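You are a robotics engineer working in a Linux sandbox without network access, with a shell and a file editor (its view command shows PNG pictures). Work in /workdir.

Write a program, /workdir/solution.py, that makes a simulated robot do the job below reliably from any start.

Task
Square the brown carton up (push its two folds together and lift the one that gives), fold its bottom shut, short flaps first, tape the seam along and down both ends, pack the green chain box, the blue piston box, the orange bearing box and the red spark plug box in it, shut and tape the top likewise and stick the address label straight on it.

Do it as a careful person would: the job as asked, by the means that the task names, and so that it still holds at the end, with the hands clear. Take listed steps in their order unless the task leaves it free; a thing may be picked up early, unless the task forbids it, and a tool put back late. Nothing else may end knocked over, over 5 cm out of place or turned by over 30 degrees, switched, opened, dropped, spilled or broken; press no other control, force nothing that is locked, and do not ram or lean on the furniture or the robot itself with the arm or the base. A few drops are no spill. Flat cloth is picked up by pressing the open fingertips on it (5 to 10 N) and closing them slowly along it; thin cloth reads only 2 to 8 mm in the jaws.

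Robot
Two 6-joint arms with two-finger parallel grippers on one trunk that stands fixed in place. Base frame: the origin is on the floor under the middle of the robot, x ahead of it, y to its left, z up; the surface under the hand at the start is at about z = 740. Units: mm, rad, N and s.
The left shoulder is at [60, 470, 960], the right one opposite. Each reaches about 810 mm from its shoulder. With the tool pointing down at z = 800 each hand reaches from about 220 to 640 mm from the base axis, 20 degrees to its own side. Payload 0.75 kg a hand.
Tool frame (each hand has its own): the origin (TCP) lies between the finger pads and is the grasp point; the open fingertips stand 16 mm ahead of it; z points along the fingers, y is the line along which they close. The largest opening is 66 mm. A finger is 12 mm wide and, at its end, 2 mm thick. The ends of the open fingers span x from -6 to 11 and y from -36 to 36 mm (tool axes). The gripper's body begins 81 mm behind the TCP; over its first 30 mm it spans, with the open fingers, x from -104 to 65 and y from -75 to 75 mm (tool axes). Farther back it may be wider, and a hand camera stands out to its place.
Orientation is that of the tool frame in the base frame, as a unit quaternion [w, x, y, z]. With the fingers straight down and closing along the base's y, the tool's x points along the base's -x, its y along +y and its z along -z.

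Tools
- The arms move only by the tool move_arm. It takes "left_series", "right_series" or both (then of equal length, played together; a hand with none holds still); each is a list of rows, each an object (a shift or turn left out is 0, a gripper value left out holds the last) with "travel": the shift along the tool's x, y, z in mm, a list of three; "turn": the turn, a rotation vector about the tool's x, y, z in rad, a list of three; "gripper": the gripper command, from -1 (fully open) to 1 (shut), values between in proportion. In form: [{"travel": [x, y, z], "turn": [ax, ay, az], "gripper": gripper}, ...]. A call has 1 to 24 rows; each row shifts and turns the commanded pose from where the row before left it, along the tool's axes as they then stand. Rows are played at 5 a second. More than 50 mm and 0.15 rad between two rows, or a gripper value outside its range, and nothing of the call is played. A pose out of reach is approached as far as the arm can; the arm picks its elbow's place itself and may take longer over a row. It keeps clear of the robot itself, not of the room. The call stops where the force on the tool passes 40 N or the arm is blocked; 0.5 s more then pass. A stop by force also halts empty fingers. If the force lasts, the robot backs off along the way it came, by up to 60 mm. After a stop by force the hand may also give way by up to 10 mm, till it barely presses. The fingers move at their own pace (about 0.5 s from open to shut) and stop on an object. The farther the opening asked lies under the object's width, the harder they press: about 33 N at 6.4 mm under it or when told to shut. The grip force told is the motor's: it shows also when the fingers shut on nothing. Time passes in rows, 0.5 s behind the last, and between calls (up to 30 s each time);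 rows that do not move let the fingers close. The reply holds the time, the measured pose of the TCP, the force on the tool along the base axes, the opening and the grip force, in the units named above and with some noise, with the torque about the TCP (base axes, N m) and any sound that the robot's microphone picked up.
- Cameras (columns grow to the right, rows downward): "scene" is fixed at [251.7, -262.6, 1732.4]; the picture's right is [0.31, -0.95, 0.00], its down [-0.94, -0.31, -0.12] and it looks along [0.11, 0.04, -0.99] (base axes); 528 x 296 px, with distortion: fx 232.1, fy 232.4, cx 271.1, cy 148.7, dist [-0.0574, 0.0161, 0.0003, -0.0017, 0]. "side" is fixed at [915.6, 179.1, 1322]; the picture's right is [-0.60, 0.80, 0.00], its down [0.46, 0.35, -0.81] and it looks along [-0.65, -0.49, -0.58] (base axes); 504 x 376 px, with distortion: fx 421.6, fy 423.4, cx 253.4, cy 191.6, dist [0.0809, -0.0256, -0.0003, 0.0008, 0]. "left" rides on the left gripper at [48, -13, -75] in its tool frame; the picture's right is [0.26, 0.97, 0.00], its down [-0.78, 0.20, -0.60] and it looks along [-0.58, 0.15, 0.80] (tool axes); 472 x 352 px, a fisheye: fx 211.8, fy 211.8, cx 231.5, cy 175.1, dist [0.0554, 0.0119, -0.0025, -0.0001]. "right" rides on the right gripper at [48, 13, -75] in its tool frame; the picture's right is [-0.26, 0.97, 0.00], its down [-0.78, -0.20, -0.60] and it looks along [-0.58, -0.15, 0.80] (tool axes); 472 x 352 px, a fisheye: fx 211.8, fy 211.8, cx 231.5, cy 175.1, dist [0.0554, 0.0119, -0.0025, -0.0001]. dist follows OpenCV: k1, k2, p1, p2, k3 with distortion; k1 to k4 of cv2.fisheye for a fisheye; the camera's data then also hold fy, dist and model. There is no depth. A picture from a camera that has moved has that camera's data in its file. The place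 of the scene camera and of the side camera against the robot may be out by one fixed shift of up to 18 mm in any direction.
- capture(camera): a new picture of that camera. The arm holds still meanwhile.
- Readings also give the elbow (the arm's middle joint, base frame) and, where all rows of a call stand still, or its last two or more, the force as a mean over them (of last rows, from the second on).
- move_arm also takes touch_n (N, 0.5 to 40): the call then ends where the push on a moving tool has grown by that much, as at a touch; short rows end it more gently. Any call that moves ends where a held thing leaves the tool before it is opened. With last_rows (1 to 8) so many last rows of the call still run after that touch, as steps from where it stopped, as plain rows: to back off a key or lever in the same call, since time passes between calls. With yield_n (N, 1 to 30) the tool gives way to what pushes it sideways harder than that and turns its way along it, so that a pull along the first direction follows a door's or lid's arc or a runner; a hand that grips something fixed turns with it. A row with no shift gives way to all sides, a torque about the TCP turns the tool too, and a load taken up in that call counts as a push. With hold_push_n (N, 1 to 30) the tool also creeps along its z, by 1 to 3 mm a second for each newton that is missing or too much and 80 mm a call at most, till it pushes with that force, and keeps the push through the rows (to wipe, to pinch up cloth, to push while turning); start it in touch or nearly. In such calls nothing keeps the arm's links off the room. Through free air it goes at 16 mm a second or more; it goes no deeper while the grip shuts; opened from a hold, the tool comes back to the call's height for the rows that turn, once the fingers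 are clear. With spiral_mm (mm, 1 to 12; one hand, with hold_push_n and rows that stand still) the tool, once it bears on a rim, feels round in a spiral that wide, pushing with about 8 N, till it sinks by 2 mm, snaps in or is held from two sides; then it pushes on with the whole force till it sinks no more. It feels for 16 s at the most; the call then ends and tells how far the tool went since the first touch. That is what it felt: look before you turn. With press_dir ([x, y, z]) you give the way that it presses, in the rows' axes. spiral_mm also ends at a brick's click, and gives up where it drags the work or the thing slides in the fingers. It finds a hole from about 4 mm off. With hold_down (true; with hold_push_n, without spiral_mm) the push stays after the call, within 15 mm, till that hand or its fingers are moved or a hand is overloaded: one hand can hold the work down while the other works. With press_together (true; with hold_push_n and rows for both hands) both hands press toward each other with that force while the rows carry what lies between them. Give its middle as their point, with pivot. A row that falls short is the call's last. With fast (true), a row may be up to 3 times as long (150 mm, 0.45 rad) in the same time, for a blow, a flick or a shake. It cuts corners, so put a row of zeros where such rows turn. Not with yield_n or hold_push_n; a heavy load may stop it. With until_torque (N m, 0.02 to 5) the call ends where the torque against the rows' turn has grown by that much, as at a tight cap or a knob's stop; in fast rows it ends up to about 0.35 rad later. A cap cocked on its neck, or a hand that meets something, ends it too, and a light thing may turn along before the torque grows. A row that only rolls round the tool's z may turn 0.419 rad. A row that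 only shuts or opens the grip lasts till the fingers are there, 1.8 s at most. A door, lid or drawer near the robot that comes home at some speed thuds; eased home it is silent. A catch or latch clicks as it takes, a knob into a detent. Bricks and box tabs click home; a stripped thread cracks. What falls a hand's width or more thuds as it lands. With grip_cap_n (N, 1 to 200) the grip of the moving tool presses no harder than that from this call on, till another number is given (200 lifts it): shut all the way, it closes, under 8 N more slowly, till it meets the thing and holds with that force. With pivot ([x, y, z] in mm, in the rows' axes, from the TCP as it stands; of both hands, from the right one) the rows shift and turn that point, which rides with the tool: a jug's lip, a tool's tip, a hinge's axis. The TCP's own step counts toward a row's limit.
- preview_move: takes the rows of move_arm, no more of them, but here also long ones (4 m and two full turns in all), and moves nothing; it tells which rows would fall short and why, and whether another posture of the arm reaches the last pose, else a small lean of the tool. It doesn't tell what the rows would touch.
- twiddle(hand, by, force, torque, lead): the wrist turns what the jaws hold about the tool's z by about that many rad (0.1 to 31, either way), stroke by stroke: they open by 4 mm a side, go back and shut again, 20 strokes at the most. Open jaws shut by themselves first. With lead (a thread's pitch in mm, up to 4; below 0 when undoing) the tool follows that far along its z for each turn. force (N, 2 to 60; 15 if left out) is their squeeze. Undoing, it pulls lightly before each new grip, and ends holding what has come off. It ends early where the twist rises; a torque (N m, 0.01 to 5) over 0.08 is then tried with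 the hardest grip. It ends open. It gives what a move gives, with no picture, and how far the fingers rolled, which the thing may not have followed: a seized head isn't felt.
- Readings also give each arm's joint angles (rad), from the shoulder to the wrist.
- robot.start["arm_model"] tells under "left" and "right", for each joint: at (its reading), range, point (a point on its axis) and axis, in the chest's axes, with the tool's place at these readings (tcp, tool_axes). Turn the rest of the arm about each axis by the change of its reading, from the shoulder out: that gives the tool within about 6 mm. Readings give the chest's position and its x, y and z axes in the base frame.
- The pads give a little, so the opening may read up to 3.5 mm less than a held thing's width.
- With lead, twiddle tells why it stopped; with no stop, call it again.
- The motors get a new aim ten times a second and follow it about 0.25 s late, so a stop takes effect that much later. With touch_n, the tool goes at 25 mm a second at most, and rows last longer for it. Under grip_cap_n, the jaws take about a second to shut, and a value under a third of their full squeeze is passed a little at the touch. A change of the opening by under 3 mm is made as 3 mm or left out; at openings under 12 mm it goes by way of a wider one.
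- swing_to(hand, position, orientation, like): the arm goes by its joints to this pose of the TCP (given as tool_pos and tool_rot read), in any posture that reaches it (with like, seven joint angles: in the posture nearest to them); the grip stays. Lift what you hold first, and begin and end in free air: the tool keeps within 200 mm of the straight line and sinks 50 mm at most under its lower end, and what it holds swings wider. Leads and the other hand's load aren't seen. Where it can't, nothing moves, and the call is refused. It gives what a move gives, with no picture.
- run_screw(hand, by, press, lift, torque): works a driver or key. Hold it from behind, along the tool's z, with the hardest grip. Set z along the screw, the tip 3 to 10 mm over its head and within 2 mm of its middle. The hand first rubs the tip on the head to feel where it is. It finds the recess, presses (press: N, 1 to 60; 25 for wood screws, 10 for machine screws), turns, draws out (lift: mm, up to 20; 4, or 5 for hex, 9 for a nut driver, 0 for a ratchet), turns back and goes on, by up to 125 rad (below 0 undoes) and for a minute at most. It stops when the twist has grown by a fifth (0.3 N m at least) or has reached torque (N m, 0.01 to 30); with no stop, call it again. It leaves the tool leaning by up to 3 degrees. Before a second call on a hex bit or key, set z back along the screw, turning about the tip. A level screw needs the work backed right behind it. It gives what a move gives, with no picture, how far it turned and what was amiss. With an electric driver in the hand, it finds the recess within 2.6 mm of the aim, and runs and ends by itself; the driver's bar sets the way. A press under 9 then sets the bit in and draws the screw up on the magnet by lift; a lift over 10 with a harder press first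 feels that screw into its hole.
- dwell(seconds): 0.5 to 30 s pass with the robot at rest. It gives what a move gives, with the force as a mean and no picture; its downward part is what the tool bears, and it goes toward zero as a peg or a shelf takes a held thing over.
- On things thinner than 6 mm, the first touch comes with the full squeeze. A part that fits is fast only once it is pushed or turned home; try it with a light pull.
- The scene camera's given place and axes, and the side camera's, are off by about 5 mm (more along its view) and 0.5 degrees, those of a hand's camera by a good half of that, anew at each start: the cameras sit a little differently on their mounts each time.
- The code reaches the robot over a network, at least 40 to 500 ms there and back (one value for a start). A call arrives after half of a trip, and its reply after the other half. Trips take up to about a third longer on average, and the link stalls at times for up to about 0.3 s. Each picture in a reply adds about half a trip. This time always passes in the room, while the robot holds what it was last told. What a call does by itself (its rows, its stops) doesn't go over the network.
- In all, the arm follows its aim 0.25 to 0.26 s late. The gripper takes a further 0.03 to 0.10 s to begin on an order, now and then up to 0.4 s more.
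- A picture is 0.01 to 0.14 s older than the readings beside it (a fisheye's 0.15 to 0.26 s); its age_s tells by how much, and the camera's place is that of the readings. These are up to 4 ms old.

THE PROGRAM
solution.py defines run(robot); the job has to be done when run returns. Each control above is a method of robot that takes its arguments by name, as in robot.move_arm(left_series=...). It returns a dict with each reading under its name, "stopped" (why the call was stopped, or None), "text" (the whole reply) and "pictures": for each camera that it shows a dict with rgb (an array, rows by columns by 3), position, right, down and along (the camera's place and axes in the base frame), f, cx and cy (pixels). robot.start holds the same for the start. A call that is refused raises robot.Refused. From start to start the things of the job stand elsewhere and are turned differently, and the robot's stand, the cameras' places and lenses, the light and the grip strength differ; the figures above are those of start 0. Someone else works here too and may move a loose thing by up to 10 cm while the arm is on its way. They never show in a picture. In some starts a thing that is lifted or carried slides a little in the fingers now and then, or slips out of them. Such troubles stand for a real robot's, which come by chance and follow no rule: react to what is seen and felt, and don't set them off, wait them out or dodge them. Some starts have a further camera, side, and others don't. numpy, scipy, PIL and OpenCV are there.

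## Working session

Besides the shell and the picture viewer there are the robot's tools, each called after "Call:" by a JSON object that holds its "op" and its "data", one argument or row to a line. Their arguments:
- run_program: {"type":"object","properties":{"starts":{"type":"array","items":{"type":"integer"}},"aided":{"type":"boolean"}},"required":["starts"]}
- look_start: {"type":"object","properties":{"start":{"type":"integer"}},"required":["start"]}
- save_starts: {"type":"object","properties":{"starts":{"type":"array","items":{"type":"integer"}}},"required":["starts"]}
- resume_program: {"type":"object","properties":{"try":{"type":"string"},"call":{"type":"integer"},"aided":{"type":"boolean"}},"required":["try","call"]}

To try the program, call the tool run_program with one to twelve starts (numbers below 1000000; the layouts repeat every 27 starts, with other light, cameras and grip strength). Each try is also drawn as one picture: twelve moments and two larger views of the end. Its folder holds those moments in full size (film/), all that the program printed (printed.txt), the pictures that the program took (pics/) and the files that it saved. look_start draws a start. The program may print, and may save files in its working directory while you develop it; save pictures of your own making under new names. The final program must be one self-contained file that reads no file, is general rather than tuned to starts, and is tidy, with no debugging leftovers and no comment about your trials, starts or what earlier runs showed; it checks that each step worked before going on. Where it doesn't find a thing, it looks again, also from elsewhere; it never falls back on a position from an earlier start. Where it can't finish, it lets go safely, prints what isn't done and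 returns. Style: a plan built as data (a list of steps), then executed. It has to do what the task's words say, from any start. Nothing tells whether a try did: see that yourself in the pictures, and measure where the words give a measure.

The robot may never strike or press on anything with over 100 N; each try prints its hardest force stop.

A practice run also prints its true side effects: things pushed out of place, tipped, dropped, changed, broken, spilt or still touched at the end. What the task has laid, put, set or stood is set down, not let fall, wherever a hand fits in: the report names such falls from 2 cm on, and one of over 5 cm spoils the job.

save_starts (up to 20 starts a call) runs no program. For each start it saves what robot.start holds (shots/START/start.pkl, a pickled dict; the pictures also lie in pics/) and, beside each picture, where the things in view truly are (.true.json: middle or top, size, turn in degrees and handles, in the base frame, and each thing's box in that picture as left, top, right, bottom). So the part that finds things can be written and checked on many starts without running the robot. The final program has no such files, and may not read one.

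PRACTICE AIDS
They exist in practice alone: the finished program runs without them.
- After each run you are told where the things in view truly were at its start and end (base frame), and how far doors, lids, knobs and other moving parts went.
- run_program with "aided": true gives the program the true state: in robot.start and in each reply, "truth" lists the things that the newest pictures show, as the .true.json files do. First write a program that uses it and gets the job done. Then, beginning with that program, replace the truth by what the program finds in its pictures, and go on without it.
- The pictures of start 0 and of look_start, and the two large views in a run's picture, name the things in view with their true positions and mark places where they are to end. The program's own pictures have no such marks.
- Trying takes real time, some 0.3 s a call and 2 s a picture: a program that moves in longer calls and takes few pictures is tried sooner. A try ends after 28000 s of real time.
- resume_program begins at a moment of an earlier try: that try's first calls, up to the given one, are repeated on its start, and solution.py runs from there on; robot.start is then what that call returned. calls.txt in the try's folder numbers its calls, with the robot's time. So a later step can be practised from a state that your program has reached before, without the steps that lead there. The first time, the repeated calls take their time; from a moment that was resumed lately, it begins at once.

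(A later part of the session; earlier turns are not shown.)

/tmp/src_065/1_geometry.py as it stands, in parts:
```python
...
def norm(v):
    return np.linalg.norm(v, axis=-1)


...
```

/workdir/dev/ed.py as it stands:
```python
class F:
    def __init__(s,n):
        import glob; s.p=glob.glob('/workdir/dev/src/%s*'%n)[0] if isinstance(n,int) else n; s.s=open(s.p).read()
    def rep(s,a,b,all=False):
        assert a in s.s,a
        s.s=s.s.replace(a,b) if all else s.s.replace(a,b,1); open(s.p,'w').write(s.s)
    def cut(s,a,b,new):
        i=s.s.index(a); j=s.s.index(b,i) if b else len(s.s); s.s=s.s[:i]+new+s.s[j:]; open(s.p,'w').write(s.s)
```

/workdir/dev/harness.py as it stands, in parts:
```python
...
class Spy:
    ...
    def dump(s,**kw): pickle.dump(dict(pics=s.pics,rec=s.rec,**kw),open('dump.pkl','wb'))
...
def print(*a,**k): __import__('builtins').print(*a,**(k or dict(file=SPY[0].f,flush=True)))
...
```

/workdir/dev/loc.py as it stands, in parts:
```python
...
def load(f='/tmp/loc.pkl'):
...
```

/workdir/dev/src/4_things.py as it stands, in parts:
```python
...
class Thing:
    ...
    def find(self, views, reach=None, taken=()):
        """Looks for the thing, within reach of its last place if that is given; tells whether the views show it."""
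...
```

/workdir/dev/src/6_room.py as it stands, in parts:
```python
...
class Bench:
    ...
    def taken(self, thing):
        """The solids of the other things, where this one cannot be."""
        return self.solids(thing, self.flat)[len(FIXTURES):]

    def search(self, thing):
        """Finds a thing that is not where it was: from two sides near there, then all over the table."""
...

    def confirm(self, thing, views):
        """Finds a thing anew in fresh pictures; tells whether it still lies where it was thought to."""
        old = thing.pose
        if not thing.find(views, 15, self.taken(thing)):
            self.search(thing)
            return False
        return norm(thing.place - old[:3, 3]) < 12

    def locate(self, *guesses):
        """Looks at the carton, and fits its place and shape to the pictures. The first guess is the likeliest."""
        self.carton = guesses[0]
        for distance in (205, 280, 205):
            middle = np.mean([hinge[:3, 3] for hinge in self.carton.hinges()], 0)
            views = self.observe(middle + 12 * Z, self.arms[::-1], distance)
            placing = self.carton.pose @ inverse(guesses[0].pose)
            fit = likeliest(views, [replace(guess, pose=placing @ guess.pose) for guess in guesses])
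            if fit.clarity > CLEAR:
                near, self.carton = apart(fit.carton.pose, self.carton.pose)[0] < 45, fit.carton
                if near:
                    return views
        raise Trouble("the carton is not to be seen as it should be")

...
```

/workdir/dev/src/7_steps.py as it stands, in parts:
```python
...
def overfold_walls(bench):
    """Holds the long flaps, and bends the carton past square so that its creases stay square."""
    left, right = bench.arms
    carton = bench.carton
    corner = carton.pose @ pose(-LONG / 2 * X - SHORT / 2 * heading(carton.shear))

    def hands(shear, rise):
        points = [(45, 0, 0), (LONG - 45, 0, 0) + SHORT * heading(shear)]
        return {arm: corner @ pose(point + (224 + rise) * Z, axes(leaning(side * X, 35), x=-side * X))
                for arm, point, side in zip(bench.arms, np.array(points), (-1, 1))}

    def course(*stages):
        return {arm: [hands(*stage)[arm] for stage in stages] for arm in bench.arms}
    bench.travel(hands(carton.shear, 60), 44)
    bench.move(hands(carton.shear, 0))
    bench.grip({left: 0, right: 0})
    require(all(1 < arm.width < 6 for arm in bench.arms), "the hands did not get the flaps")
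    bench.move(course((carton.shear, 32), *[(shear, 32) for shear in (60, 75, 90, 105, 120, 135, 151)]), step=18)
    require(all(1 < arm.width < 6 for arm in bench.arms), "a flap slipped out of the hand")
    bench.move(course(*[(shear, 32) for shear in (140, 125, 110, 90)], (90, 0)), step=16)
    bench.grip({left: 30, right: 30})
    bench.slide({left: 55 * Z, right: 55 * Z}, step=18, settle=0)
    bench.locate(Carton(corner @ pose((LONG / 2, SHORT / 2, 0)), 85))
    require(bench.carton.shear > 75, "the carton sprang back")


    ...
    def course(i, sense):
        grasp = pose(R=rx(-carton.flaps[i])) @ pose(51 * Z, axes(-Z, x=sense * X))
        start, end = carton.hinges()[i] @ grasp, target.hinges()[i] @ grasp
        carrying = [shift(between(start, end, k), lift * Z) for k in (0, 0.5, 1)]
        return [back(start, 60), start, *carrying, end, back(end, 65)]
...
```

```bash
cd /workdir; cat > /tmp/e.py <<'EOF'
from ed import F
f=F(6)
f.cut('    def confirm(self, thing, views):','    def locate','''    def confirm(self, thing, views):
        """Finds a thing and the boxes round it anew in fresh pictures; tells whether they lie where they did."""
        places = {t: t.place for t in self.loose if t not in self.held.values() and (
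            t is thing or t.name in self.boxes and norm(t.place - thing.place) < 150)}
        for box in places:
            if box is not thing:
                box.find(views, 70, self.taken(box))
        if not thing.find(views, 15, self.taken(thing)):
            self.search(thing)
            return False
        return all(norm(t.place - place) < 12 for t, place in places.items())

''')
f=F(7)
f.rep("course((carton.shear, 32), *[(shear, 32) for shear in (60,","course((carton.shear, 50), *[(shear, 50) for shear in (60,")
f.rep("course(*[(shear, 32) for shear in (140,","course(*[(shear, 50) for shear in (140,")
EOF
dev/py /tmp/e.py; grep -n "confirm(" dev/src/*.py; timeout 560 dev/py dev/dry2.py "range(27)"
```

```text
dev/src/6_room.py:225:    def confirm(self, thing, views):
dev/src/7_steps.py:43:        if bench.confirm(thing, [bench.rig.look(arm)]):
dev/src/7_steps.py:593:    bench.confirm(gun, [bench.rig.look(arm)])
dev/src/7_steps.py:750:    require(any(bench.confirm(label, bench.observe(apply(label.pose, (-20, 0, 75)), [arm], 130)) for _ in range(4)),
1 e204 883s/16s  room 3 turn the carton  l 
2 e168 856s/16s   
0 e177 924s/43s  room 3 turn the carton  l 
3 e279 862s/14s   
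4 e228 867s/11s   
5 e165 883s/22s   
6 e222 872s/15s   
7 e225 863s/8s   
8 e279 857s/8s   
9 e174 882s/16s   
10 e285 856s/18s   
11 e279 866s/7s   
13 e183 879s/8s   
12 e150 870s/15s  room 5 pack the orange  l 
14 e183 854s/12s   
15 e165 893s/22s   
17 e195 861s/17s   
18 e177 895s/11s   
19 e225 865s/11s   
16 e186 939s/69s   
20 e342 891s/24s   
21 e273 879s/15s   
23 e273 864s/6s   
24 e171 869s/15s   
22 e225 853s/35s   
26 e195 898s/23s   
25 e201 929s/36s   
```

```bash
cd /workdir; dev/build AGAIN=True
```

```text
2348 solution.py
```

Call:
{"op": "run_program", "data": {
  "starts": [56,58,61,64,66,72],
  "aided": true
}}

```text
start 56: the program ran to its end; ended at 331 s after 140 calls; force stops 0; side effects: none; picture: runs/071_start56/film.png
truly, at the start (base frame, mm): brown carton middle [409.0, -61.0, 742.0], turned -75.0 degrees; green chain box middle [248.0, 106.0, 751.0], turned -104.0 degrees; brown carton inside top [366.0, -72.0, 813.0], turned -75.0 degrees; blue piston box middle [352.0, 106.0, 761.0], turned 114.0 degrees; orange bearing box middle [366.0, 209.0, 750.0], turned 121.0 degrees; red spark plug box middle [285.0, 255.0, 752.0], turned -58.0 degrees; address label middle [481.0, 238.0, 815.0], turned -98.0 degrees; brown carton left bottom flap middle [322.0, -53.0, 748.0], turned to 0.0 degrees (shut 90.0, open 0.0); brown carton front bottom flap middle [326.0, -83.0, 742.0], turned to 0.0 degrees (shut 90.0, open 0.0); brown carton left wall middle [402.0, -32.0, 748.0], turned to 2.0 degrees (shut 90.0, open 0.0); brown carton back bottom flap middle [361.0, -218.0, 751.0], turned to 0.0 degrees (shut 90.0, open 0.0); brown carton back wall middle [445.0, -196.0, 751.0], turned to 178.0 degrees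 (shut 90.0, open 0.0); brown carton left top flap middle [481.0, -11.0, 748.0], turned to 0.0 degrees (shut 90.0, open 0.0); brown carton front top flap middle [493.0, -39.0, 742.0], turned to 0.0 degrees (shut 90.0, open 0.0); brown carton back top flap middle [528.0, -174.0, 751.0], turned to 0.0 degrees (shut 90.0, open 0.0); label feeder middle [507.0, 234.0, 777.0], turned -98.0 degrees
truly, at the end (base frame, mm): brown carton middle [330.0, -149.0, 861.0], turned -90.0 degrees; green chain box middle [248.0, 106.0, 751.0], turned -104.0 degrees; brown carton inside top [402.0, -149.0, 906.0], turned -90.0 degrees; blue piston box middle [352.0, 106.0, 761.0], turned 114.0 degrees; orange bearing box middle [366.0, 209.0, 750.0], turned 121.0 degrees; red spark plug box middle [285.0, 255.0, 752.0], turned -58.0 degrees; address label middle [481.0, 239.0, 815.0], turned -98.0 degrees; brown carton right bottom flap middle [376.0, -304.0, 944.0], turned to 0.0 degrees (shut 90.0, open 0.0); brown carton back bottom flap middle [424.0, -256.0, 948.0], turned to 0.3 degrees (shut 90.0, open 0.0); brown carton right wall middle [376.0, -304.0, 861.0], turned to 40.2 degrees (shut 90.0, open 0.0); brown carton front bottom flap middle [330.0, -149.0, 948.0], turned to 0.2 degrees (shut 90.0, open 0.0); brown carton back wall middle [424.0, -256.0, 861.0], turned to 139.8 degrees (shut 90.0, open 0.0); brown carton left bottom flap middle [379.0, -101.0, 944.0], turned to 0.0 degrees (shut 90.0, open 0.0); brown carton right top flap middle [376.0, -303.0, 779.0], turned to 0.7 degrees (shut 90.0, open 0.0); brown carton back top flap middle [423.0, -256.0, 775.0], turned to 1.5 degrees (shut 90.0, open 0.0); brown carton left wall middle [379.0, -101.0, 861.0],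 turned to 40.2 degrees (shut 90.0, open 0.0)
truly, parts that move: brown carton left bottom flap turns from 90 (shut) to 0 (open) degrees: 0 at the start, 0 to 0 on the way, 0 at the end; brown carton front bottom flap turns from 90 (shut) to 0 (open) degrees: 0 at the start, 0 to 0.2 on the way, 0.2 at the end; brown carton left wall turns from 90 (shut) to 0 (open) degrees: 2 at the start, 2 to 92.5 on the way, 40.2 at the end; brown carton back bottom flap turns from 90 (shut) to 0 (open) degrees: 0 at the start, -10.9 to 2.5 on the way, 0.3 at the end; brown carton back wall turns from 90 (shut) to 0 (open) degrees: 178 at the start, 87.5 to 178 on the way, 139.8 at the end; brown carton left top flap turns from 90 (shut) to 0 (open) degrees: 0 at the start, -1.4 to 0 on the way, -1.4 at the end; brown carton front top flap turns from 90 (shut) to 0 (open) degrees: 0 at the start, 0 to 1.4 on the way, 1.4 at the end; brown carton back top flap turns from 90 (shut) to 0 (open) degrees: 0 at the start, 0 to 1.6 on the way, 1.5 at the end

start 58: the program ran to its end; ended at 874 s after 411 calls; force stops 1, the hardest at 40 N; side effects: none; picture: runs/071_start58/film.png
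truly, at the start (base frame, mm): brown carton middle [347.0, -107.0, 742.0], turned 1.0 degrees; green chain box middle [344.0, 140.0, 751.0], turned 165.0 degrees; brown carton inside top [349.0, -152.0, 813.0], turned 1.0 degrees; blue piston box middle [469.0, 92.0, 761.0], turned 14.0 degrees; orange bearing box middle [475.0, 178.0, 750.0], turned -49.0 degrees; red spark plug box middle [280.0, 237.0, 752.0], turned 172.0 degrees; address label middle [594.0, 176.0, 815.0], turned -82.0 degrees; brown carton left wall middle [317.0, -108.0, 748.0], turned to 2.0 degrees (shut 90.0, open 0.0); brown carton left bottom flap middle [319.0, -190.0, 748.0], turned to 0.0 degrees (shut 90.0, open 0.0); brown carton left top flap middle [315.0, -25.0, 748.0], turned to 0.0 degrees (shut 90.0, open 0.0); brown carton front bottom flap middle [349.0, -193.0, 742.0], turned to 0.0 degrees (shut 90.0, open 0.0); brown carton front top flap middle [345.0, -21.0, 742.0], turned to 0.0 degrees (shut 90.0, open 0.0); brown carton back wall middle [487.0, -104.0, 751.0], turned to 178.0 degrees (shut 90.0, open 0.0); brown carton back bottom flap middle [489.0, -190.0, 751.0], turned to 0.0 degrees (shut 90.0, open 0.0); brown carton back top flap middle [485.0, -18.0, 751.0], turned to 0.0 degrees (shut 90.0, open 0.0); label feeder middle [620.0, 180.0, 777.0], turned -82.0 degrees
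truly, at the end (base frame, mm): brown carton middle [322.0, -319.0, 792.0], turned 150.0 degrees; green chain box middle [344.0, 140.0, 751.0], turned 165.0 degrees; brown carton inside top [359.0, -258.0, 748.0], turned 150.0 degrees; blue piston box middle [390.0, -36.0, 767.0], turned 34.0 degrees; orange bearing box middle [409.0, -141.0, 750.0], turned -70.0 degrees; red spark plug box middle [280.0, 237.0, 752.0], turned 172.0 degrees; address label middle [594.0, 176.0, 815.0], turned -82.0 degrees; brown carton front top flap middle [311.0, -338.0, 871.0], turned to -37.6 degrees (shut 90.0, open 0.0); brown carton left top flap middle [444.0, -308.0, 875.0], turned to -1.2 degrees (shut 90.0, open 0.0); brown carton right top flap middle [268.0, -204.0, 875.0], turned to -0.8 degrees (shut 90.0, open 0.0); brown carton back top flap middle [400.0, -175.0, 872.0], turned to -34.9 degrees (shut 90.0, open 0.0); brown carton left wall middle [444.0, -308.0, 792.0], turned to 87.2 degrees (shut 90.0, open 0.0); brown carton right wall middle [268.0, -204.0, 792.0], turned to 87.2 degrees (shut 90.0, open 0.0); brown carton back wall middle [389.0, -192.0, 792.0], turned to 92.8 degrees (shut 90.0, open 0.0); brown carton front bottom flap middle [340.0, -289.0, 742.0], turned to 90.2 degrees (shut 90.0, open 0.0); brown carton left bottom flap middle [412.0, -291.0, 746.0], turned to 89.9 degrees (shut 90.0, open 0.0)
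truly, parts that move: brown carton left wall turns from 90 (shut) to 0 (open) degrees: 2 at the start, 2 to 135 on the way, 87.2 at the end; brown carton left bottom flap turns from 90 (shut) to 0 (open) degrees: 0 at the start, -1.5 to 153 on the way, 89.9 at the end; brown carton left top flap turns from 90 (shut) to 0 (open) degrees: 0 at the start, -1.4 to 0 on the way, -1.2 at the end; brown carton front bottom flap turns from 90 (shut) to 0 (open) degrees: 0 at the start, -77.4 to 90.3 on the way, 90.2 at the end; brown carton front top flap turns from 90 (shut) to 0 (open) degrees: 0 at the start, -77.3 to 3.9 on the way, -37.6 at the end; brown carton back wall turns from 90 (shut) to 0 (open) degrees: 178 at the start, 45 to 178 on the way, 92.8 at the end; brown carton back bottom flap turns from 90 (shut) to 0 (open) degrees: 0 at the start, -78.5 to 90.3 on the way, 90.1 at the end; brown carton back top flap turns from 90 (shut) to 0 (open) degrees: 0 at the start, -77.7 to 5.2 on the way, -34.9 at the end

start 61: the program ran to its end; ended at 621 s after 271 calls; force stops 0; side effects: none; picture: runs/071_start61/film.png
truly, at the start (base frame, mm): brown carton middle [353.0, -1.0, 742.0], turned -95.0 degrees; green chain box middle [433.0, 190.0, 751.0], turned 147.0 degrees; brown carton inside top [309.0, 3.0, 813.0], turned -95.0 degrees; blue piston box middle [555.0, 126.0, 761.0], turned 178.0 degrees; orange bearing box middle [551.0, -33.0, 750.0], turned 180.0 degrees; red spark plug box middle [296.0, 289.0, 752.0], turned -4.0 degrees; address label middle [571.0, 251.0, 815.0], turned -86.0 degrees; brown carton back bottom flap middle [255.0, -133.0, 751.0], turned to 0.0 degrees (shut 90.0, open 0.0); brown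 carton back wall middle [341.0, -141.0, 751.0], turned to 178.0 degrees (shut 90.0, open 0.0); brown carton front bottom flap middle [267.0, 6.0, 742.0], turned to 0.0 degrees (shut 90.0, open 0.0); brown carton left bottom flap middle [274.0, 36.0, 748.0], turned to 0.0 degrees (shut 90.0, open 0.0); brown carton left wall middle [356.0, 29.0, 748.0], turned to 2.0 degrees (shut 90.0, open 0.0); label feeder middle [597.0, 253.0, 777.0], turned -86.0 degrees; brown carton left top flap middle [438.0, 21.0, 748.0], turned to 0.0 degrees (shut 90.0, open 0.0); brown carton back top flap middle [426.0, -148.0, 751.0], turned to 0.0 degrees (shut 90.0, open 0.0); brown carton front top flap middle [439.0, -9.0, 742.0], turned to 0.0 degrees (shut 90.0, open 0.0)
truly, at the end (base frame, mm): brown carton middle [376.0, -173.0, 861.0], turned -24.0 degrees; green chain box middle [433.0, 190.0, 751.0], turned 147.0 degrees; brown carton inside top [405.0, -107.0, 906.0], turned -24.0 degrees; blue piston box middle [555.0, 126.0, 761.0], turned 178.0 degrees; orange bearing box middle [552.0, -30.0, 750.0], turned 178.0 degrees; red spark plug box middle [296.0, 289.0, 752.0], turned -4.0 degrees; address label middle [571.0, 251.0, 815.0], turned -86.0 degrees; brown carton front bottom flap middle [368.0, -190.0, 942.0], turned to -33.3 degrees (shut 90.0, open 0.0); brown carton left bottom flap middle [347.0, -83.0, 905.0], turned to 94.6 degrees (shut 90.0, open 0.0); brown carton right bottom flap middle [470.0, -134.0, 905.0], turned to 94.8 degrees (shut 90.0, open 0.0); brown carton front top flap middle [376.0, -172.0, 775.0], turned to 0.4 degrees (shut 90.0, open 0.0); brown carton left wall middle [315.0, -67.0, 861.0], turned to 87.2 degrees (shut 90.0,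 open 0.0); brown carton back bottom flap middle [439.0, -47.0, 948.0], turned to 4.5 degrees (shut 90.0, open 0.0); red tape gun middle [454.0, -476.0, 769.0], turned 16.0 degrees; white linen tray middle [385.0, 510.0, 760.0], turned -90.0 degrees; brown carton back wall middle [441.0, -44.0, 861.0], turned to 92.8 degrees (shut 90.0, open 0.0)
truly, parts that move: brown carton back bottom flap turns from 90 (shut) to 0 (open) degrees: 0 at the start, -80.1 to 40.4 on the way, 4.5 at the end; brown carton back wall turns from 90 (shut) to 0 (open) degrees: 178 at the start, 45 to 178 on the way, 92.8 at the end; brown carton front bottom flap turns from 90 (shut) to 0 (open) degrees: 0 at the start, -82.5 to 0.7 on the way, -33.3 at the end; brown carton left bottom flap turns from 90 (shut) to 0 (open) degrees: 0 at the start, -1.6 to 154.8 on the way, 94.6 at the end; brown carton left wall turns from 90 (shut) to 0 (open) degrees: 2 at the start, 2 to 135 on the way, 87.2 at the end; brown carton left top flap turns from 90 (shut) to 0 (open) degrees: 0 at the start, -1.4 to 0 on the way, -1.1 at the end; brown carton back top flap turns from 90 (shut) to 0 (open) degrees: 0 at the start, -1 to 5.4 on the way, 0.8 at the end; brown carton front top flap turns from 90 (shut) to 0 (open) degrees: 0 at the start, -1.5 to 2 on the way, 0.4 at the end

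start 64: the program ran to its end; ended at 768 s after 365 calls; force stops 0; side effects: none; picture: runs/071_start64/film.png
truly, at the start (base frame, mm): brown carton middle [476.0, -172.0, 742.0], turned -59.0 degrees; green chain box middle [421.0, 34.0, 751.0], turned 19.0 degrees; brown carton inside top [438.0, -195.0, 813.0], turned -59.0 degrees; blue piston box middle [419.0, 136.0, 761.0], turned 33.0 degrees; orange bearing box middle [416.0, 222.0, 750.0], turned -107.0 degrees; red spark plug box middle [576.0, 35.0, 752.0], turned 40.0 degrees; address label middle [570.0, 171.0, 815.0], turned -76.0 degrees; brown carton left bottom flap middle [390.0, -188.0, 748.0], turned to 0.0 degrees (shut 90.0, open 0.0); brown carton front bottom flap middle [402.0, -216.0, 742.0], turned to 0.0 degrees (shut 90.0, open 0.0); brown carton left wall middle [460.0, -146.0, 748.0], turned to 2.0 degrees (shut 90.0, open 0.0); brown carton back bottom flap middle [474.0, -336.0, 751.0], turned to 0.0 degrees (shut 90.0, open 0.0); brown carton back wall middle [548.0, -292.0, 751.0], turned to 178.0 degrees (shut 90.0, open 0.0); brown carton left top flap middle [531.0, -103.0, 748.0], turned to 0.0 degrees (shut 90.0, open 0.0); brown carton front top flap middle [550.0, -127.0, 742.0], turned to 0.0 degrees (shut 90.0, open 0.0); brown carton back top flap middle [622.0, -247.0, 751.0], turned to 0.0 degrees (shut 90.0, open 0.0); label feeder middle [595.0, 178.0, 777.0], turned -76.0 degrees
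truly, at the end (base frame, mm): brown carton middle [313.0, -318.0, 792.0], turned 150.0 degrees; green chain box middle [347.0, -256.0, 798.0], turned -122.0 degrees; blue piston box middle [358.0, -260.0, 767.0], turned 147.0 degrees; orange bearing box middle [310.0, -228.0, 757.0], turned -120.0 degrees; red spark plug box middle [576.0, 35.0, 752.0], turned 40.0 degrees; address label middle [570.0, 171.0, 815.0], turned -76.0 degrees; brown carton front top flap middle [302.0, -336.0, 871.0], turned to -37.4 degrees (shut 90.0, open 0.0); brown carton left top flap middle [437.0, -307.0, 875.0], turned to -1.1 degrees (shut 90.0, open 0.0); brown carton right top flap middle [260.0, -204.0, 875.0], turned to -1.0 degrees (shut 90.0, open 0.0); brown carton back top flap middle [396.0, -174.0, 871.0], turned to -37.5 degrees (shut 90.0, open 0.0); brown carton left wall middle [437.0, -307.0, 792.0], turned to 89.4 degrees (shut 90.0, open 0.0); brown carton right wall middle [261.0, -204.0, 792.0], turned to 89.4 degrees (shut 90.0, open 0.0); brown carton back wall middle [385.0, -193.0, 792.0], turned to 90.6 degrees (shut 90.0, open 0.0); brown carton front bottom flap middle [331.0, -287.0, 742.0], turned to 90.2 degrees (shut 90.0, open 0.0); brown carton left bottom flap middle [406.0, -289.0, 746.0], turned to 89.8 degrees (shut 90.0, open 0.0); brown carton right bottom flap middle [292.0, -222.0, 746.0], turned to 89.8 degrees (shut 90.0, open 0.0)
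truly, parts that move: brown carton left bottom flap turns from 90 (shut) to 0 (open) degrees: 0 at the start, -0.1 to 154 on the way, 89.8 at the end; brown carton front bottom flap turns from 90 (shut) to 0 (open) degrees: 0 at the start, -75.5 to 90.4 on the way, 90.2 at the end; brown carton left wall turns from 90 (shut) to 0 (open) degrees: 2 at the start, 2 to 135 on the way, 89.4 at the end; brown carton back bottom flap turns from 90 (shut) to 0 (open) degrees: 0 at the start, -82.1 to 90.4 on the way, 90.1 at the end; brown carton back wall turns from 90 (shut) to 0 (open) degrees: 178 at the start, 45 to 178 on the way, 90.6 at the end; brown carton left top flap turns from 90 (shut) to 0 (open) degrees: 0 at the start, -1.4 to 0 on the way, -1.1 at the end; brown carton front top flap turns from 90 (shut) to 0 (open) degrees: 0 at the start, -77.1 to 3.9 on the way, -37.4 at the end; brown carton back top flap turns from 90 (shut) to 0 (open) degrees: 0 at the start, -76.8 to 4.6 on the way, -37.5 at the end

start 66: the program ran to its end; ended at 1881 s after 809 calls; force stops 0; side effects: none; picture: runs/071_start66/film.png
truly, at the start (base frame, mm): brown carton middle [443.0, -156.0, 742.0], turned -110.0 degrees; green chain box middle [323.0, 81.0, 751.0], turned 140.0 degrees; brown carton inside top [401.0, -141.0, 813.0], turned -110.0 degrees; blue piston box middle [467.0, 42.0, 761.0], turned 113.0 degrees; orange bearing box middle [603.0, 45.0, 750.0], turned 59.0 degrees; red spark plug box middle [365.0, 210.0, 752.0], turned 167.0 degrees; address label middle [572.0, 181.0, 815.0], turned -95.0 degrees; brown carton back bottom flap middle [315.0, -259.0, 751.0], turned to 0.0 degrees (shut 90.0, open 0.0);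 brown carton front bottom flap middle [362.0, -127.0, 742.0], turned to 0.0 degrees (shut 90.0, open 0.0); brown carton left bottom flap middle [376.0, -100.0, 748.0], turned to 0.0 degrees (shut 90.0, open 0.0); brown carton back wall middle [396.0, -288.0, 751.0], turned to 178.0 degrees (shut 90.0, open 0.0); brown carton left wall middle [453.0, -128.0, 748.0], turned to 2.0 degrees (shut 90.0, open 0.0); brown carton back top flap middle [477.0, -317.0, 751.0], turned to 0.0 degrees (shut 90.0, open 0.0); brown carton left top flap middle [531.0, -156.0, 748.0], turned to 0.0 degrees (shut 90.0, open 0.0); brown carton front top flap middle [524.0, -185.0, 742.0], turned to 0.0 degrees (shut 90.0, open 0.0); label feeder middle [598.0, 179.0, 777.0], turned -95.0 degrees
truly, at the end (base frame, mm): brown carton middle [346.0, -181.0, 792.0], turned 151.0 degrees; address label middle [394.0, -111.0, 845.0], turned -98.0 degrees; brown carton front top flap middle [363.0, -150.0, 843.0], turned to 90.3 degrees (shut 90.0, open 0.0); brown carton left top flap middle [436.0, -151.0, 839.0], turned to 90.0 degrees (shut 90.0, open 0.0); brown carton right top flap middle [321.0, -84.0, 839.0], turned to 90.0 degrees (shut 90.0, open 0.0); brown carton back top flap middle [394.0, -85.0, 843.0], turned to 90.3 degrees (shut 90.0, open 0.0); white linen tray middle [385.0, 460.0, 760.0], turned -90.0 degrees; brown carton left wall middle [468.0, -167.0, 792.0], turned to 87.8 degrees (shut 90.0, open 0.0); brown carton right wall middle [290.0, -68.0, 792.0], turned to 87.8 degrees (shut 90.0, open 0.0); red tape gun middle [469.0, -519.0, 769.0], turned 3.0 degrees; brown carton back wall middle [411.0, -54.0, 792.0], turned to 92.2 degrees (shut 90.0, open 0.0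); label feeder middle [598.0, 179.0, 777.0], turned -95.0 degrees
truly, parts that move: brown carton back bottom flap turns from 90 (shut) to 0 (open) degrees: 0 at the start, -74.7 to 90.3 on the way, 90 at the end; brown carton front bottom flap turns from 90 (shut) to 0 (open) degrees: 0 at the start, -74.9 to 90.4 on the way, 90 at the end; brown carton left bottom flap turns from 90 (shut) to 0 (open) degrees: 0 at the start, -0.3 to 153.6 on the way, 89.7 at the end; brown carton back wall turns from 90 (shut) to 0 (open) degrees: 178 at the start, 45 to 178 on the way, 92.2 at the end; brown carton left wall turns from 90 (shut) to 0 (open) degrees: 2 at the start, 2 to 135 on the way, 87.8 at the end; brown carton back top flap turns from 90 (shut) to 0 (open) degrees: 0 at the start, -74.2 to 90.4 on the way, 90.3 at the end; brown carton left top flap turns from 90 (shut) to 0 (open) degrees: 0 at the start, -1.4 to 161.3 on the way, 90 at the end; brown carton front top flap turns from 90 (shut) to 0 (open) degrees: 0 at the start, -76.1 to 90.4 on the way, 90.3 at the end

start 72: the program ran to its end; ended at 1169 s after 548 calls; force stops 0; side effects: parcel label is still touched; parcel label does not stay where it was left; picture: runs/071_start72/film.png
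truly, at the start (base frame, mm): brown carton middle [371.0, -188.0, 742.0], turned -87.0 degrees; green chain box middle [332.0, 32.0, 751.0], turned -159.0 degrees; brown carton inside top [326.0, -191.0, 813.0], turned -87.0 degrees; blue piston box middle [459.0, 20.0, 761.0], turned -36.0 degrees; orange bearing box middle [537.0, -125.0, 750.0], turned 163.0 degrees; red spark plug box middle [389.0, 140.0, 752.0], turned -74.0 degrees; address label middle [509.0, 147.0, 815.0], turned -83.0 degrees; label feeder middle [535.0, 150.0, 777.0], turned -83.0 degrees; brown carton back top flap middle [465.0, -323.0, 751.0], turned to 0.0 degrees (shut 90.0, open 0.0); brown carton back wall middle [379.0, -328.0, 751.0], turned to 178.0 degrees (shut 90.0, open 0.0); brown carton back bottom flap middle [293.0, -333.0, 751.0], turned to 0.0 degrees (shut 90.0, open 0.0); brown carton front top flap middle [457.0, -183.0, 742.0], turned to 0.0 degrees (shut 90.0, open 0.0); brown carton left top flap middle [452.0, -154.0, 748.0], turned to 0.0 degrees (shut 90.0, open 0.0); brown carton left wall middle [369.0, -158.0, 748.0], turned to 2.0 degrees (shut 90.0, open 0.0); brown carton left bottom flap middle [287.0, -163.0, 748.0], turned to 0.0 degrees (shut 90.0, open 0.0); brown carton front bottom flap middle [285.0, -193.0, 742.0], turned to 0.0 degrees (shut 90.0, open 0.0)
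truly, at the end (base frame, mm): brown carton middle [355.0, -173.0, 792.0], turned 149.0 degrees; address label middle [295.0, 293.0, 998.0], turned 5.0 degrees; brown carton front top flap middle [374.0, -142.0, 843.0], turned to 90.3 degrees (shut 90.0, open 0.0); brown carton left top flap middle [448.0, -145.0, 839.0], turned to 90.0 degrees (shut 90.0, open 0.0); white linen tray middle [335.0, 410.0, 760.0], turned -90.0 degrees; brown carton right top flap middle [335.0, -76.0, 839.0], turned to 90.0 degrees (shut 90.0, open 0.0); brown carton back top flap middle [410.0, -79.0, 843.0], turned to 90.3 degrees (shut 90.0, open 0.0); brown carton left wall middle [479.0, -163.0, 792.0], turned to 89.1 degrees (shut 90.0, open 0.0); brown carton right wall middle [304.0, -58.0, 792.0], turned to 89.1 degrees (shut 90.0, open 0.0); label feeder middle [535.0, 150.0, 777.0], turned -83.0 degrees; brown carton back wall middle [428.0, -49.0, 792.0], turned to 90.9 degrees (shut 90.0, open 0.0); red tape gun middle [458.0, -575.0, 769.0], turned 13.0 degrees; orange sock tray middle [590.0, 460.0, 760.0], turned -90.0 degrees
truly, parts that move: brown carton back top flap turns from 90 (shut) to 0 (open) degrees: 0 at the start, -76.4 to 90.4 on the way, 90.3 at the end; brown carton back wall turns from 90 (shut) to 0 (open) degrees: 178 at the start, 45 to 178 on the way, 90.9 at the end; brown carton back bottom flap turns from 90 (shut) to 0 (open) degrees: 0 at the start, -82.1 to 90.3 on the way, 90 at the end; brown carton front top flap turns from 90 (shut) to 0 (open) degrees: 0 at the start, -76.8 to 90.4 on the way, 90.3 at the end; brown carton left top flap turns from 90 (shut) to 0 (open) degrees: 0 at the start, -1.4 to 161.2 on the way, 90 at the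 end; brown carton left wall turns from 90 (shut) to 0 (open) degrees: 2 at the start, 2 to 135 on the way, 89.1 at the end; brown carton left bottom flap turns from 90 (shut) to 0 (open) degrees: 0 at the start, 0 to 153.6 on the way, 89.7 at the end; brown carton front bottom flap turns from 90 (shut) to 0 (open) degrees: 0 at the start, -75.3 to 90.3 on the way, 90 at the end
```

```bash
cd /workdir; dev/sum 071 | cut -c1-190; grep -hE "inside |glance|label pic" runs/071*/log.txt | grep -v "T#" | cut -c1-60 | paste -sd' ' | sed 's/  */ /g' | cut -c1-1500
```

```text
071_start56 (L2) end #138 329s take the hands clear (8 min) | k [0.026, 0.026, 0.027]
  #80 226s [stand it on its top flaps ] !! ('a move ended early (out of reach)') 
  #93 249s [stand it on its top flaps ] Could not find the carton again: the carton is not to be seen as it should be.
  #107 274s [stand it on its top flaps ] Could not find the carton again: the carton is not to be seen as it should be.
  #121 299s [stand it on its top flaps ] Could not find the carton again: the carton is not to be seen as it should be.
  #135 323s [stand it on its top flaps ] Could not find the carton again: the carton is not to be seen as it should be.
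071_start58 (L4) end #409 873s take the hands clear (22 min) | k [0.138, 0.156, 0.166]
  #63 156s [bring the flat carton with] !! ('the carton did not come to lie within reach') 
   cover 1499999999999996 99999999999999999999999999998 9999999950000000
  #306 704s [pack the orange bearing bo] !! ('a move ended early (stopped in row 6 (right hand): the held thing left the tool; the commanded pose is now the measured one)'
  #335 752s [pack the blue piston box (] !! ('the hand did not get the blue piston box') 
  #353 780s [pack the blue piston box (] !! ('the hand did not get the blue piston box') 
  #369 805s [pack the blue piston box (] !! ('a move ended early (stopped in row 1 (left hand): the force on the tool passed its limit at 40 N (the readings are from after
  #398 852s [pack the blue piston box (] !! ('the hand did not get the blue piston box') 
071_start61 (L7) end #269 620s take the hands clear (16 min) | k [0.155, 0.164, 0.174]
  #117 278s [fold the bottom long flaps] !! ('the long flaps did not fold over') 
  #164 387s [fold the bottom long flaps] !! ('the long flaps did not fold over') 
  #211 495s [fold the bottom long flaps] !! ('the long flaps did not fold over') 
  #258 603s [fold the bottom long flaps] !! ('the long flaps did not fold over') 
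071_start64 (L10) end #363 767s take the hands clear (19 min) | k [0.155, 0.163, 0.166]
   cover 1599999999999999 99999999999999999999999999999 9999999999999910
  #317 699s [pack the red spark plug bo] !! ('the right arm cannot follow its way') 
  #327 714s [pack the red spark plug bo] !! ('there is no place for the red spark plug box') 
  #339 731s [pack the red spark plug bo] !! ('there is no place for the red spark plug box') 
  #351 748s [pack the red spark plug bo] !! ('there is no place for the red spark plug box') 
071_start66 (L12) end #807 1879s take the hands clear (49 min) | k [0.113, 0.113, 0.12]
   cover 0000027999999995 19999999999999999999999999999 9999200000000000
  #186 475s [inspect the bottom tape (1] !! ('tape is missing on the near end') 
!! TROUBLE Trouble('tape is missing on the near end') ['inspect_tape:require(np.sum(cover < 0.3) < 2, "tape is missing ']
   cover 0000016999999997 29999999999999999999999999999 9999300000000000
  #257 642s [inspect the bottom tape (1] !! ('tape is missing on the near end') 
!! TROUBLE Trouble('tape is missing on the near end') ['inspect_tape:require(np.sum(cover < 0.3) < 2, "tape is missing ']
   cover 0000026999999996 16999999999999999999999999999 9999500000000000
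  #328 808s [inspect the bottom tape (2] !! ('tape is missing on the near end') 
!! TROUBLE Trouble('tape is missing on the near end') ['inspect_tape:require(np.sum(cover < 0.3) < 2, "tape is missing ']
  #348 848s [take the tape gun for the ] !! ('a move ended early (stopped in row 5 (right hand): the held thing left the tool; the commanded pose is now the measured one)'
   cover 6999999999999964 28999999999999999999999999999 9999300000000000
  #424 1024s [inspect the bottom tape (2] !! ('tape is missing on the near end') 
!! TROUBLE Trouble('tape is missing on the near end') ['inspect_tape:require(np.sum(cover < 0.3) < 2, "tape is missing ']
   cover 8999999999999975 99999999999999999999999999999 9999999999999999
  #696 1652s [take the address label (43] !! ('the hand did not get the label') 
  #755 1787s [inspect the address label ] !! ('the label does not lie straight on the top') 
  #768 1810s [inspect the address label ] !! ('the label does not lie straight on the top') 
  #781 1833s [inspect the address label ] !! ('the label does not lie straight on the top') 
  #794 1854s [inspect the address label ] !! ('the label does not lie straight on the top') 
071_start72 (L18) end #546 1167s take the hands clear (29 min) | k [0.11, 0.114, 0.116]
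   cover 0000015999999999 99999999999999999999999999999 9999999980000000
   cover 9831126999999999 19999999999999999999999999999 9999999994000039
  #458 1022s [take the address label (25] !! ('the hand did not get the label') 
  #481 1064s [take the address label (26] !! ('the hand did not get the label') 
  #506 1104s [take the address label (27] !! ('the label does not stay in its place') 
  #531 1141s [take the address label (28] !! ('the label does not stay in its place') 
 inside orange bearing box 1.01 inside blue piston box 0.00 inside blue piston box 0.00 inside blue piston box 0.00 glance 0.181 (np.float64(2.6896996014654384), np.float64( inside orange bearing box 0.41 glance 0.198 (np.float64(1.1162510934731102), np.float64( inside blue piston box 0.43 glance 0.179 (np.float64(2.692582403567252), np.float64(0 inside green chain box 0.61 inside red spark plug box 0.00 inside red spark plug box 0.00 inside red spark plug box 0.00 glance 0.127 (np.float64(0.9879101039897438), np.float64( inside orange bearing box 0.46 glance 0.177 (np.float64(2.0250037483753305), np.float64( inside blue piston box 0.42 glance 0.112 (np.float64(1.0363562854442987), np.float64( inside green chain box 0.61 glance 0.088 (np.float64(1.4632868235395196), np.float64( inside red spark plug box 0.53 label pic [366.61105324 246.70032661 992.27151909] label pic [429.74292679 338.32815571 993.18838806] glance 0.056 (np.float64(6.103277807866898), np.float64(0 label pic [ 398.51231971 -117.94324861 991.69586879] glance 0.165 (np.float64(1.4982804641511112), np.float64( inside orange bearing box 0.42 glance 0.193 (np.float64(2.4983870857777957), np.float64( inside blue piston box 0.39 glance 0.131 (np.float64(2.9154759474226504), np.float64( inside green chain box 0.60 glance 0.112 (np.float64(3.3541019662496847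), np.float64( inside red spark plug box 0.52 label pic [287.71713171 171.82183211 996.33629296] label pic [282.68952015 132.52898627 995.09297916]
```

```bash
cd /workdir; sed -n '/^def laying/,$p' dev/src/7_steps.py; sed -n '/^def address_label/,/^def flat_carton/p' dev/src/4_things.py; grep -n "LABEL" dev/src/*.py | head; sed -n '/== take the address label/,$p' runs/071_start72/log.txt | cut -c1-170 | head -42
```

```text
def laying(carton, grasp, x, z):
    """The left tool's pose with the label lying along the carton's top, its held end at x and raised by z."""
    return pose(carton.point(x, 0, z), carton.pose[:3, :3] @ rz(180) @ ry(-10) @ grasp[:3, :3])


def take_label(bench):
    """Pinches the label's overhanging end with the left hand, and draws it off its feeder."""
    arm, label = bench.left, bench.label
    if arm in bench.held:
        return
    bench.locate(bench.carton)

    def room(grasp):
        T = label.pose @ grasp
        return min(ease(arm, [back(T, 90), T], bench.solids(label), 24),
                   ease(arm, [laying(bench.carton, grasp, 54, z) for z in (80, 12)], bench.solids(bench.carton), 0))
    require(any(bench.confirm(label, bench.observe(apply(label.pose, (-20, 0, 75)), [arm], 130)) for _ in range(4)),
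            "the label does not stay in its place")
    grasps = [pose((-57, 0, 77), rz(swing) @ axes(X * cos(30) - Z * sin(30), y=sense * Z))
              for swing in (0, -15, 15, -30) for sense in (1, -1)]
    label.grasp = best(grasps, room, what="take the label")
    T, inward = label.pose @ label.grasp, label.pose[:3, 0]
    bench.travel({arm: back(T, 90)}, OPEN)
    require(replace(label).find([bench.rig.look(arm)], 25), "the label is no longer where it was")
    bench.move({arm: shift(T, 3 * Z - 50 * inward)}, {arm: 24}, step=15)
    bench.move({arm: T}, step=10)
    bench.grip({arm: 0})
    bench.move({arm: [shift(T, rise * Z - out * inward) for rise, out in ((15, 30), (75, 90), (150, 90))]}, step=8)
    print('   label pic',bench.rig.look(arm).eye)
    require(0.15 < arm.width < 2, "the hand did not get the label")
    bench.held[arm] = label


def stick_label(bench):
    """Lays the label on the carton with the left hand, where the right one presses it on."""
    left, right = bench.arms
    grasp = bench.label.grasp

    def dab(x, z, force=0):
        along = bench.carton.along
        return Aim(tip(bench.carton.point(x, 0, z), leaning(-along, 15), x=along), -force * Z)
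    bench.travel({left: laying(bench.carton, grasp, 54, 86)})
    bench.check_carton(left)
    carton = bench.carton
    bench.travel({left: laying(carton, grasp, 54, 86)})
    bench.move({left: laying(carton, grasp, 54, 12)}, step=8)
    bench.travel({right: dab(-35, 56)}, 45)
    print('   label pic',bench.rig.look(right).eye)
    bench.move({right: [dab(-35, 6), dab(-35, 6, 8)]}, step=10, settle=3)
    release(bench, left, 12)
    bench.move({left: laying(carton, grasp, 94, 18)}, step=6, settle=0)
    bench.slide({left: 40 * carton.along + 80 * Z}, step=20, settle=0)
    bench.rest(left)
    for x in (-50, -15, 10, 30, 48):
        bench.move({right: [shift(right.goal, 14 * Z), dab(x, 20), dab(x, 6, 8)]}, step=10, settle=2)
    bench.slide({right: 60 * Z}, step=20, settle=0)


def inspect_label(bench):
    views, label = bench.locate(bench.carton), stuck_label(ON_BOTTOM + 6)
    label.pose = bench.carton.pose
    require(label.find(views, 50), "the label is not to be seen on the carton")
    x, y, _ = apply(inverse(bench.carton.pose), label.place)
    turn = wrap(label.turn - bearing(bench.carton.along), 180)
    print("The label lies %.0f mm along and %.0f mm across from the middle, turned by %.0f degrees." % (x, y, turn))
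    require(abs(x) < 44 and abs(y) < 34 and abs(turn) < 8, "the label does not lie straight on the top")


def clear_hands(bench):
    bench.rest(*bench.arms)


# ---------------------------------------------------------------- steps: recovering

def withdraw(bench):
    """After a mishap: notes what has left the hands, lets go of card and backs off."""
    for arm, thing in list(bench.held.items()):
        if arm.emptied or arm.width < 10 and thing is not bench.label:
            if thing is not bench.label:
                thing.pose = on_table(*apply(arm.at, arm.load.balls[:, :3].mean(0))[:2], thing.turn)
            release(bench, arm, 30)
    free = [arm for arm in bench.arms if arm not in bench.held]
    bench.move({arm: arm.at for arm in bench.arms}, settle=0)
    bench.grip({arm: min(OPEN, arm.width + 20) for arm in free}, grip_cap_n=200)
    for arm in bench.arms:
        T = arm.goal
        home = unit((arm.shoulder - T[:3, 3]) * [1, 1, 0])
        ways = [shift(T, rise * Z + out * home) for rise, out in ((90, 0), (90, 30), (60, 40), (30, 50))]
        way = next((way for way in ways if ease(arm, [T, way], FIXTURES[1:]) > -1), None)
        if way is not None and T[2, 3] < TABLE + 300 + 150 * (arm in bench.held):
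            bench.move({arm: way}, step=15, settle=0)
    bench.rest(*free)


def empty_hands(bench):
    """Puts down the gun or a box. The label stays in the hand, as it would stick."""
    for thing in list(bench.held.values()):
        if thing is bench.gun:
            return_gun(bench)
        elif thing is not bench.label:
            relay(bench, thing, thing.place, lambda T: True)


def refind_carton(bench):
    carton = bench.carton
    if carton:
        bench.locate(carton, *([carton.folded(long=48)] if min(carton.long) > 80 else []))


def address_label():
    """The label on its feeder: x runs from the overhanging end to the far end."""
    parts = [((-57, -38, 74.9), (57, 38, 75.1)), ((-33, -60, 0), (85, 60, 74))]
    zones = [("white", 1, (-57, 57), (-38, 38)), ("white", -0.5, (-80, -60), (-38, 38)),
             ("grey", 0.35, (-28, 80), (42, 58)), ("grey", 0.35, (-28, 80), (-58, -42)),
             ("grey", 0.3, (61, 82), (-40, 40))]
    return Thing("address label", parts, zones, 75, np.arange(-60, 61, 4), 0.9, "white")


def stuck_label(height):
    zones = [("white", 1, (-57, 57), (-38, 38)), *rim("white", -1, 57, 38, 2, 10)]
    return Thing("stuck label", [], zones, height, np.arange(0, 180, 2), 0.4)


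def flat_carton():
== take the address label (25 min)
#447 1001s L [ 339  -20 1014] e[-1 -3  2] w66.0 f11 R [ 329 -154 1026] e[ 0  2 -2] w65.7 f10
   locate [ 391. -109.] y148 shear 92 flaps [90 90 90 90] k0.163 0.6s err [0. 1.] -0.5 sh2 fl[0 0 0 0]
#450 1005s L [432 184 907] e[ 1 -4  1] w66.0 f11
   find address label True 1.83 [508. 149.] 7 err [-0.5  2. ] -0.2
#452 1009s L [392 134 858] e[ 3 -1  4] w66.0 f5
   find address label True 1.77 [506. 150.] 7 err [-2.5  2.5] 0.1
#454 1012s L [419 135 816] e[ 3 -3  4] w24.3 f9
#455 1014s L [466 139 813] e[ 0 -4  4] w24.3 f9
#456 1015s L [468 139 822] e[ 2 -5 12] w1.5 f20
#457 1021s L [379 132 944] e[ 3 -1 -1] w0.0 f7
#458 1022s L [379 133 959] e[ 3 -1  0] w0.0 f6
   label pic [287.71713171 171.82183211 996.33629296]
!! TROUBLE Trouble('the hand did not get the label') ['take_label:require(0.15 < arm.width < 2, "the hand did not ge']
   T#460 pic122 BT:90 BW:90 FB:90 FT:90 LT:90 LW:89 RT:90 RW:89 | carton [355, -173, 792] y149.0 t90 | inside [392, -111, 748] y149.0 tNone | address [410, 139, 931] y-83
Could not take the address label: the hand did not get the label.
#462 1024s L [380 131 962] e[ 1 -2  3] w0.0 f7 R [ 327 -151 1027] e[-1  3  1] w65.7 f7
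#463 1026s L [380 131 963] e[ 1 -2  3] w20.1 f2 R [ 327 -152 1026] e[-1  2  0] w65.7 f6
#464 1028s L [ 380  131 1050] e[ 1 -2  0] w20.1 f6
#465 1030s R [ 323 -153 1114] e[-4  1 -1] w65.7 f11
#466 1034s L [ 320  327 1026] e[ 0 -3  2] w65.7 f9 R [ 318 -327 1024] e[-2  3  0] w65.7 f9
#467 1037s L [ 332  -31 1019] e[ 3 -1  5] w65.7 f7 R [ 311 -174 1015] e[-1  0  1] w65.7 f3
   locate [ 391. -110.] y149 shear 92 flaps [90 90 90 90] k0.130 2.4s err [-0.  1.] 0.2 sh2 fl[0 0 0 0]
== take the address label (26 min)
#470 1042s L [ 332  -32 1019] e[ 4 -1  5] w65.7 f2 R [ 310 -173 1015] e[-2  1  1] w65.7 f1
   locate [ 391. -109.] y149 shear 92 flaps [90 90 90 90] k0.135 0.9s err [-0.  2.] -0.1 sh2 fl[0 0 0 0]
#473 1046s L [429 169 910] e[ 2 -5  1] w65.7 f11
   find address label True 0.95 [502. 149.] 17 err [83.5 13.5] -85.1
#475 1051s L [391 112 860] e[ 5 -1  6] w65.7 f6
   find address label True 0.93 [521. 167.] 28 err [132.  28.] -31.5
#477 1054s L [415 118 817] e[ 2 -4  5] w23.7 f10
#478 1056s L [464 133 813] e[ 3 -3  4] w23.7 f10
#479 1057s L [465 133 813] e[ 3 -3  4] w0.0 f10
#480 1063s L [379 110 942] e[ 4  0 -2] w0.0 f6
#481 1064s L [379 109 958] e[ 4  0 -1] w0.0 f6
   label pic [282.68952015 132.52898627 995.09297916]
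!! TROUBLE Trouble('the hand did not get the label') ['take_label:require(0.15 < arm.width < 2, "the hand did not ge']
   T#483 pic131 BT:90 BW:90 FT:90 LT:90 LW:89 RT:90 RW:89 | carton [355, -173, 792] y149.0 t90 | address [355, 150, 949] y-28.0 t36
Could not take the address label: the hand did not get the label.
#485 1066s L [380 107 960] e[ 1 -2  3] w0.0 f9 R [ 308 -171 1015] e[-1  2  1] w65.7 f8
#486 1068s L [380 107 960] e[ 1 -2  3] w20.1 f1 R [ 308 -172 1014] e[-2  1  0] w65.7 f7
#487 1070s L [ 381  108 1047] e[ 2 -2 -1] w20.1 f6
```

```bash
cd /workdir; sed -n '/== take the address label/,/== inspect the address/p' runs/071_start66/log.txt | grep -v "^Could\|^   locate" | cut -c1-130 | awk 'NR<14 || NR>21' | head -44; cat > /tmp/a.py <<'EOF'
import pickle,numpy as np,util,cv2
ims=[]
for run,ns in (('071_start72',(453,459)),('071_start66',None)):
    P=pickle.load(open('/workdir/runs/%s/dump.pkl'%run,'rb'))['pics']
    P=[p for p in P if 'address label' in p['step'] and p['cam'] in('left','right')]
    print([(p['n'],p['cam'][0]) for p in P][:22])
EOF
dev/py /tmp/a.py
```

```text
== take the address label (43 min)
#685 1628s L [ 329  -26 1014] e[-2  0  2] w65.9 f14 R [ 319 -169 1020] e[-1 -3 -7] w65.9 f11
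#688 1633s L [498 211 907] e[ 2 -4  0] w65.9 f12
   find address label True 1.74 [576. 178.] -6 err [ 4.5 -3.5] -0.6
#690 1638s L [461 186 861] e[ 4 -3  6] w65.9 f5
   find address label True 1.85 [584. 174.] -6 err [11.5 -6.5] -0.6
#692 1641s L [485 184 816] e[ 2 -2  4] w23.7 f9
#693 1643s L [535 178 813] e[ 1 -3  4] w23.7 f10
#694 1644s L [537 177 820] e[ 4 -4 11] w2.2 f15
#695 1650s L [445 190 943] e[ 1 -1 -1] w0.0 f7
#696 1652s L [446 189 959] e[ 2 -1  0] w0.0 f8
   label pic [366.61105324 246.70032661 992.27151909]
!! TROUBLE Trouble('the hand did not get the label') ['take_label:require(0.15 < arm.width < 2, "the hand did not ge']
#708 1674s L [ 320  -41 1019] e[ 1 -2  4] w65.9 f4 R [ 302 -188 1009] e[ 1 -3 -5] w65.9 f6
#711 1680s L [495 197 910] e[ 2 -2  0] w65.9 f12
   find address label False 0.88  
#713 1683s L [546 258 938] e[ 1 -4  3] w65.9 f14
#715 1687s L [469 136 923] e[3 0 4] w65.9 f7
   find address label True 1.06 [586. 204.] -42 err [106.5  86. ] -66.8
#717 1691s L [514 219 916] e[ 1 -4  0] w65.9 f14
   find address label True 1.31 [590. 201.] -23 err [51.   2.5] -87.9
#719 1698s L [490 250 862] e[ 3 -6  5] w65.9 f3
#720 1699s L [490 258 858] e[ 3 -4  4] w65.9 f5
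   find address label True 1.25 [560. 185.] 26 err [ 66.5 -60. ] 145.8
#722 1702s L [506 230 817] e[ 4 -3  5] w23.7 f9
#723 1704s L [550 210 813] e[ 2 -4  4] w24.1 f11
#724 1705s L [550 210 812] e[ 1 -4  3] w10.0 f14
#725 1711s L [466 247 945] e[ 0 -2  1] w0.4 f7
#726 1712s L [466 248 960] e[ 1 -2  1] w0.4 f6
   label pic [429.74292679 338.32815571 993.18838806]
   T#728 pic205 BT:90 BW:92 FT:90 LT:90 LW:87 RT:90 RW:87 | carton [346, -181, 792] y151.0 t90 | address [503, 259, 928] y-94.0 t4
   -> resume at 729
== stick the address label on (45 min)
#730 1721s L [384 131 882] e[2 0 5] w0.4 f11
#731 1726s L [400  56 862] e[4 0 4] w0.4 f10
#732 1731s L [ 349 -104  924] e[4 0 3] w0.4 f10
   glance 0.056 (np.float64(6.103277807866898), np.float64(0.031415926535635005))
#734 1737s L [ 318  -40 1010] e[-1 -1 -5] w0.4 f6 R [ 301 -188 1010] e[-1 -3 -5] w65.9 f6
#737 1745s L [ 346 -105  926] e[ 3 -2  6] w0.4 f5
#738 1748s L [ 346 -107  857] e[ 3 -3 11] w0.4 f11
#739 1751s R [ 411 -141  890] e[ 1 -3 -6] w45.1 f15
   label pic [ 398.51231971 -117.94324861  991.69586879]
#741 1755s R [ 413 -140  845] e[ 3 -3 -1] p[ 0  0 -8] w44.8 f15
#742 1756s L [ 347 -107  856] e[ 3 -4 10] w11.5 f11
[(448, 'r'), (449, 'l'), (451, 'l'), (453, 'l'), (459, 'l'), (468, 'r'), (469, 'l'), (471, 'r'), (472, 'l'), (474, 'l'), (476, 'l'), (482, 'l'), (491, 'r'), (492, 'l'), (494, 'r'), (495, 'l'), (497, 'l'), (499, 'l'), (501, 'l'), (503, 'l'), (505, 'l'), (507, 'l')]
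[(686, 'r'), (687, 'l'), (689, 'l'), (691, 'l'), (697, 'l'), (706, 'r'), (707, 'l'), (709, 'r'), (710, 'l'), (712, 'l'), (714, 'l'), (716, 'l'), (718, 'l'), (721, 'l'), (727, 'l'), (733, 'l'), (735, 'r'), (736, 'l'), (740, 'r'), (756, 'r'), (757, 'l'), (766, 'r')]
```

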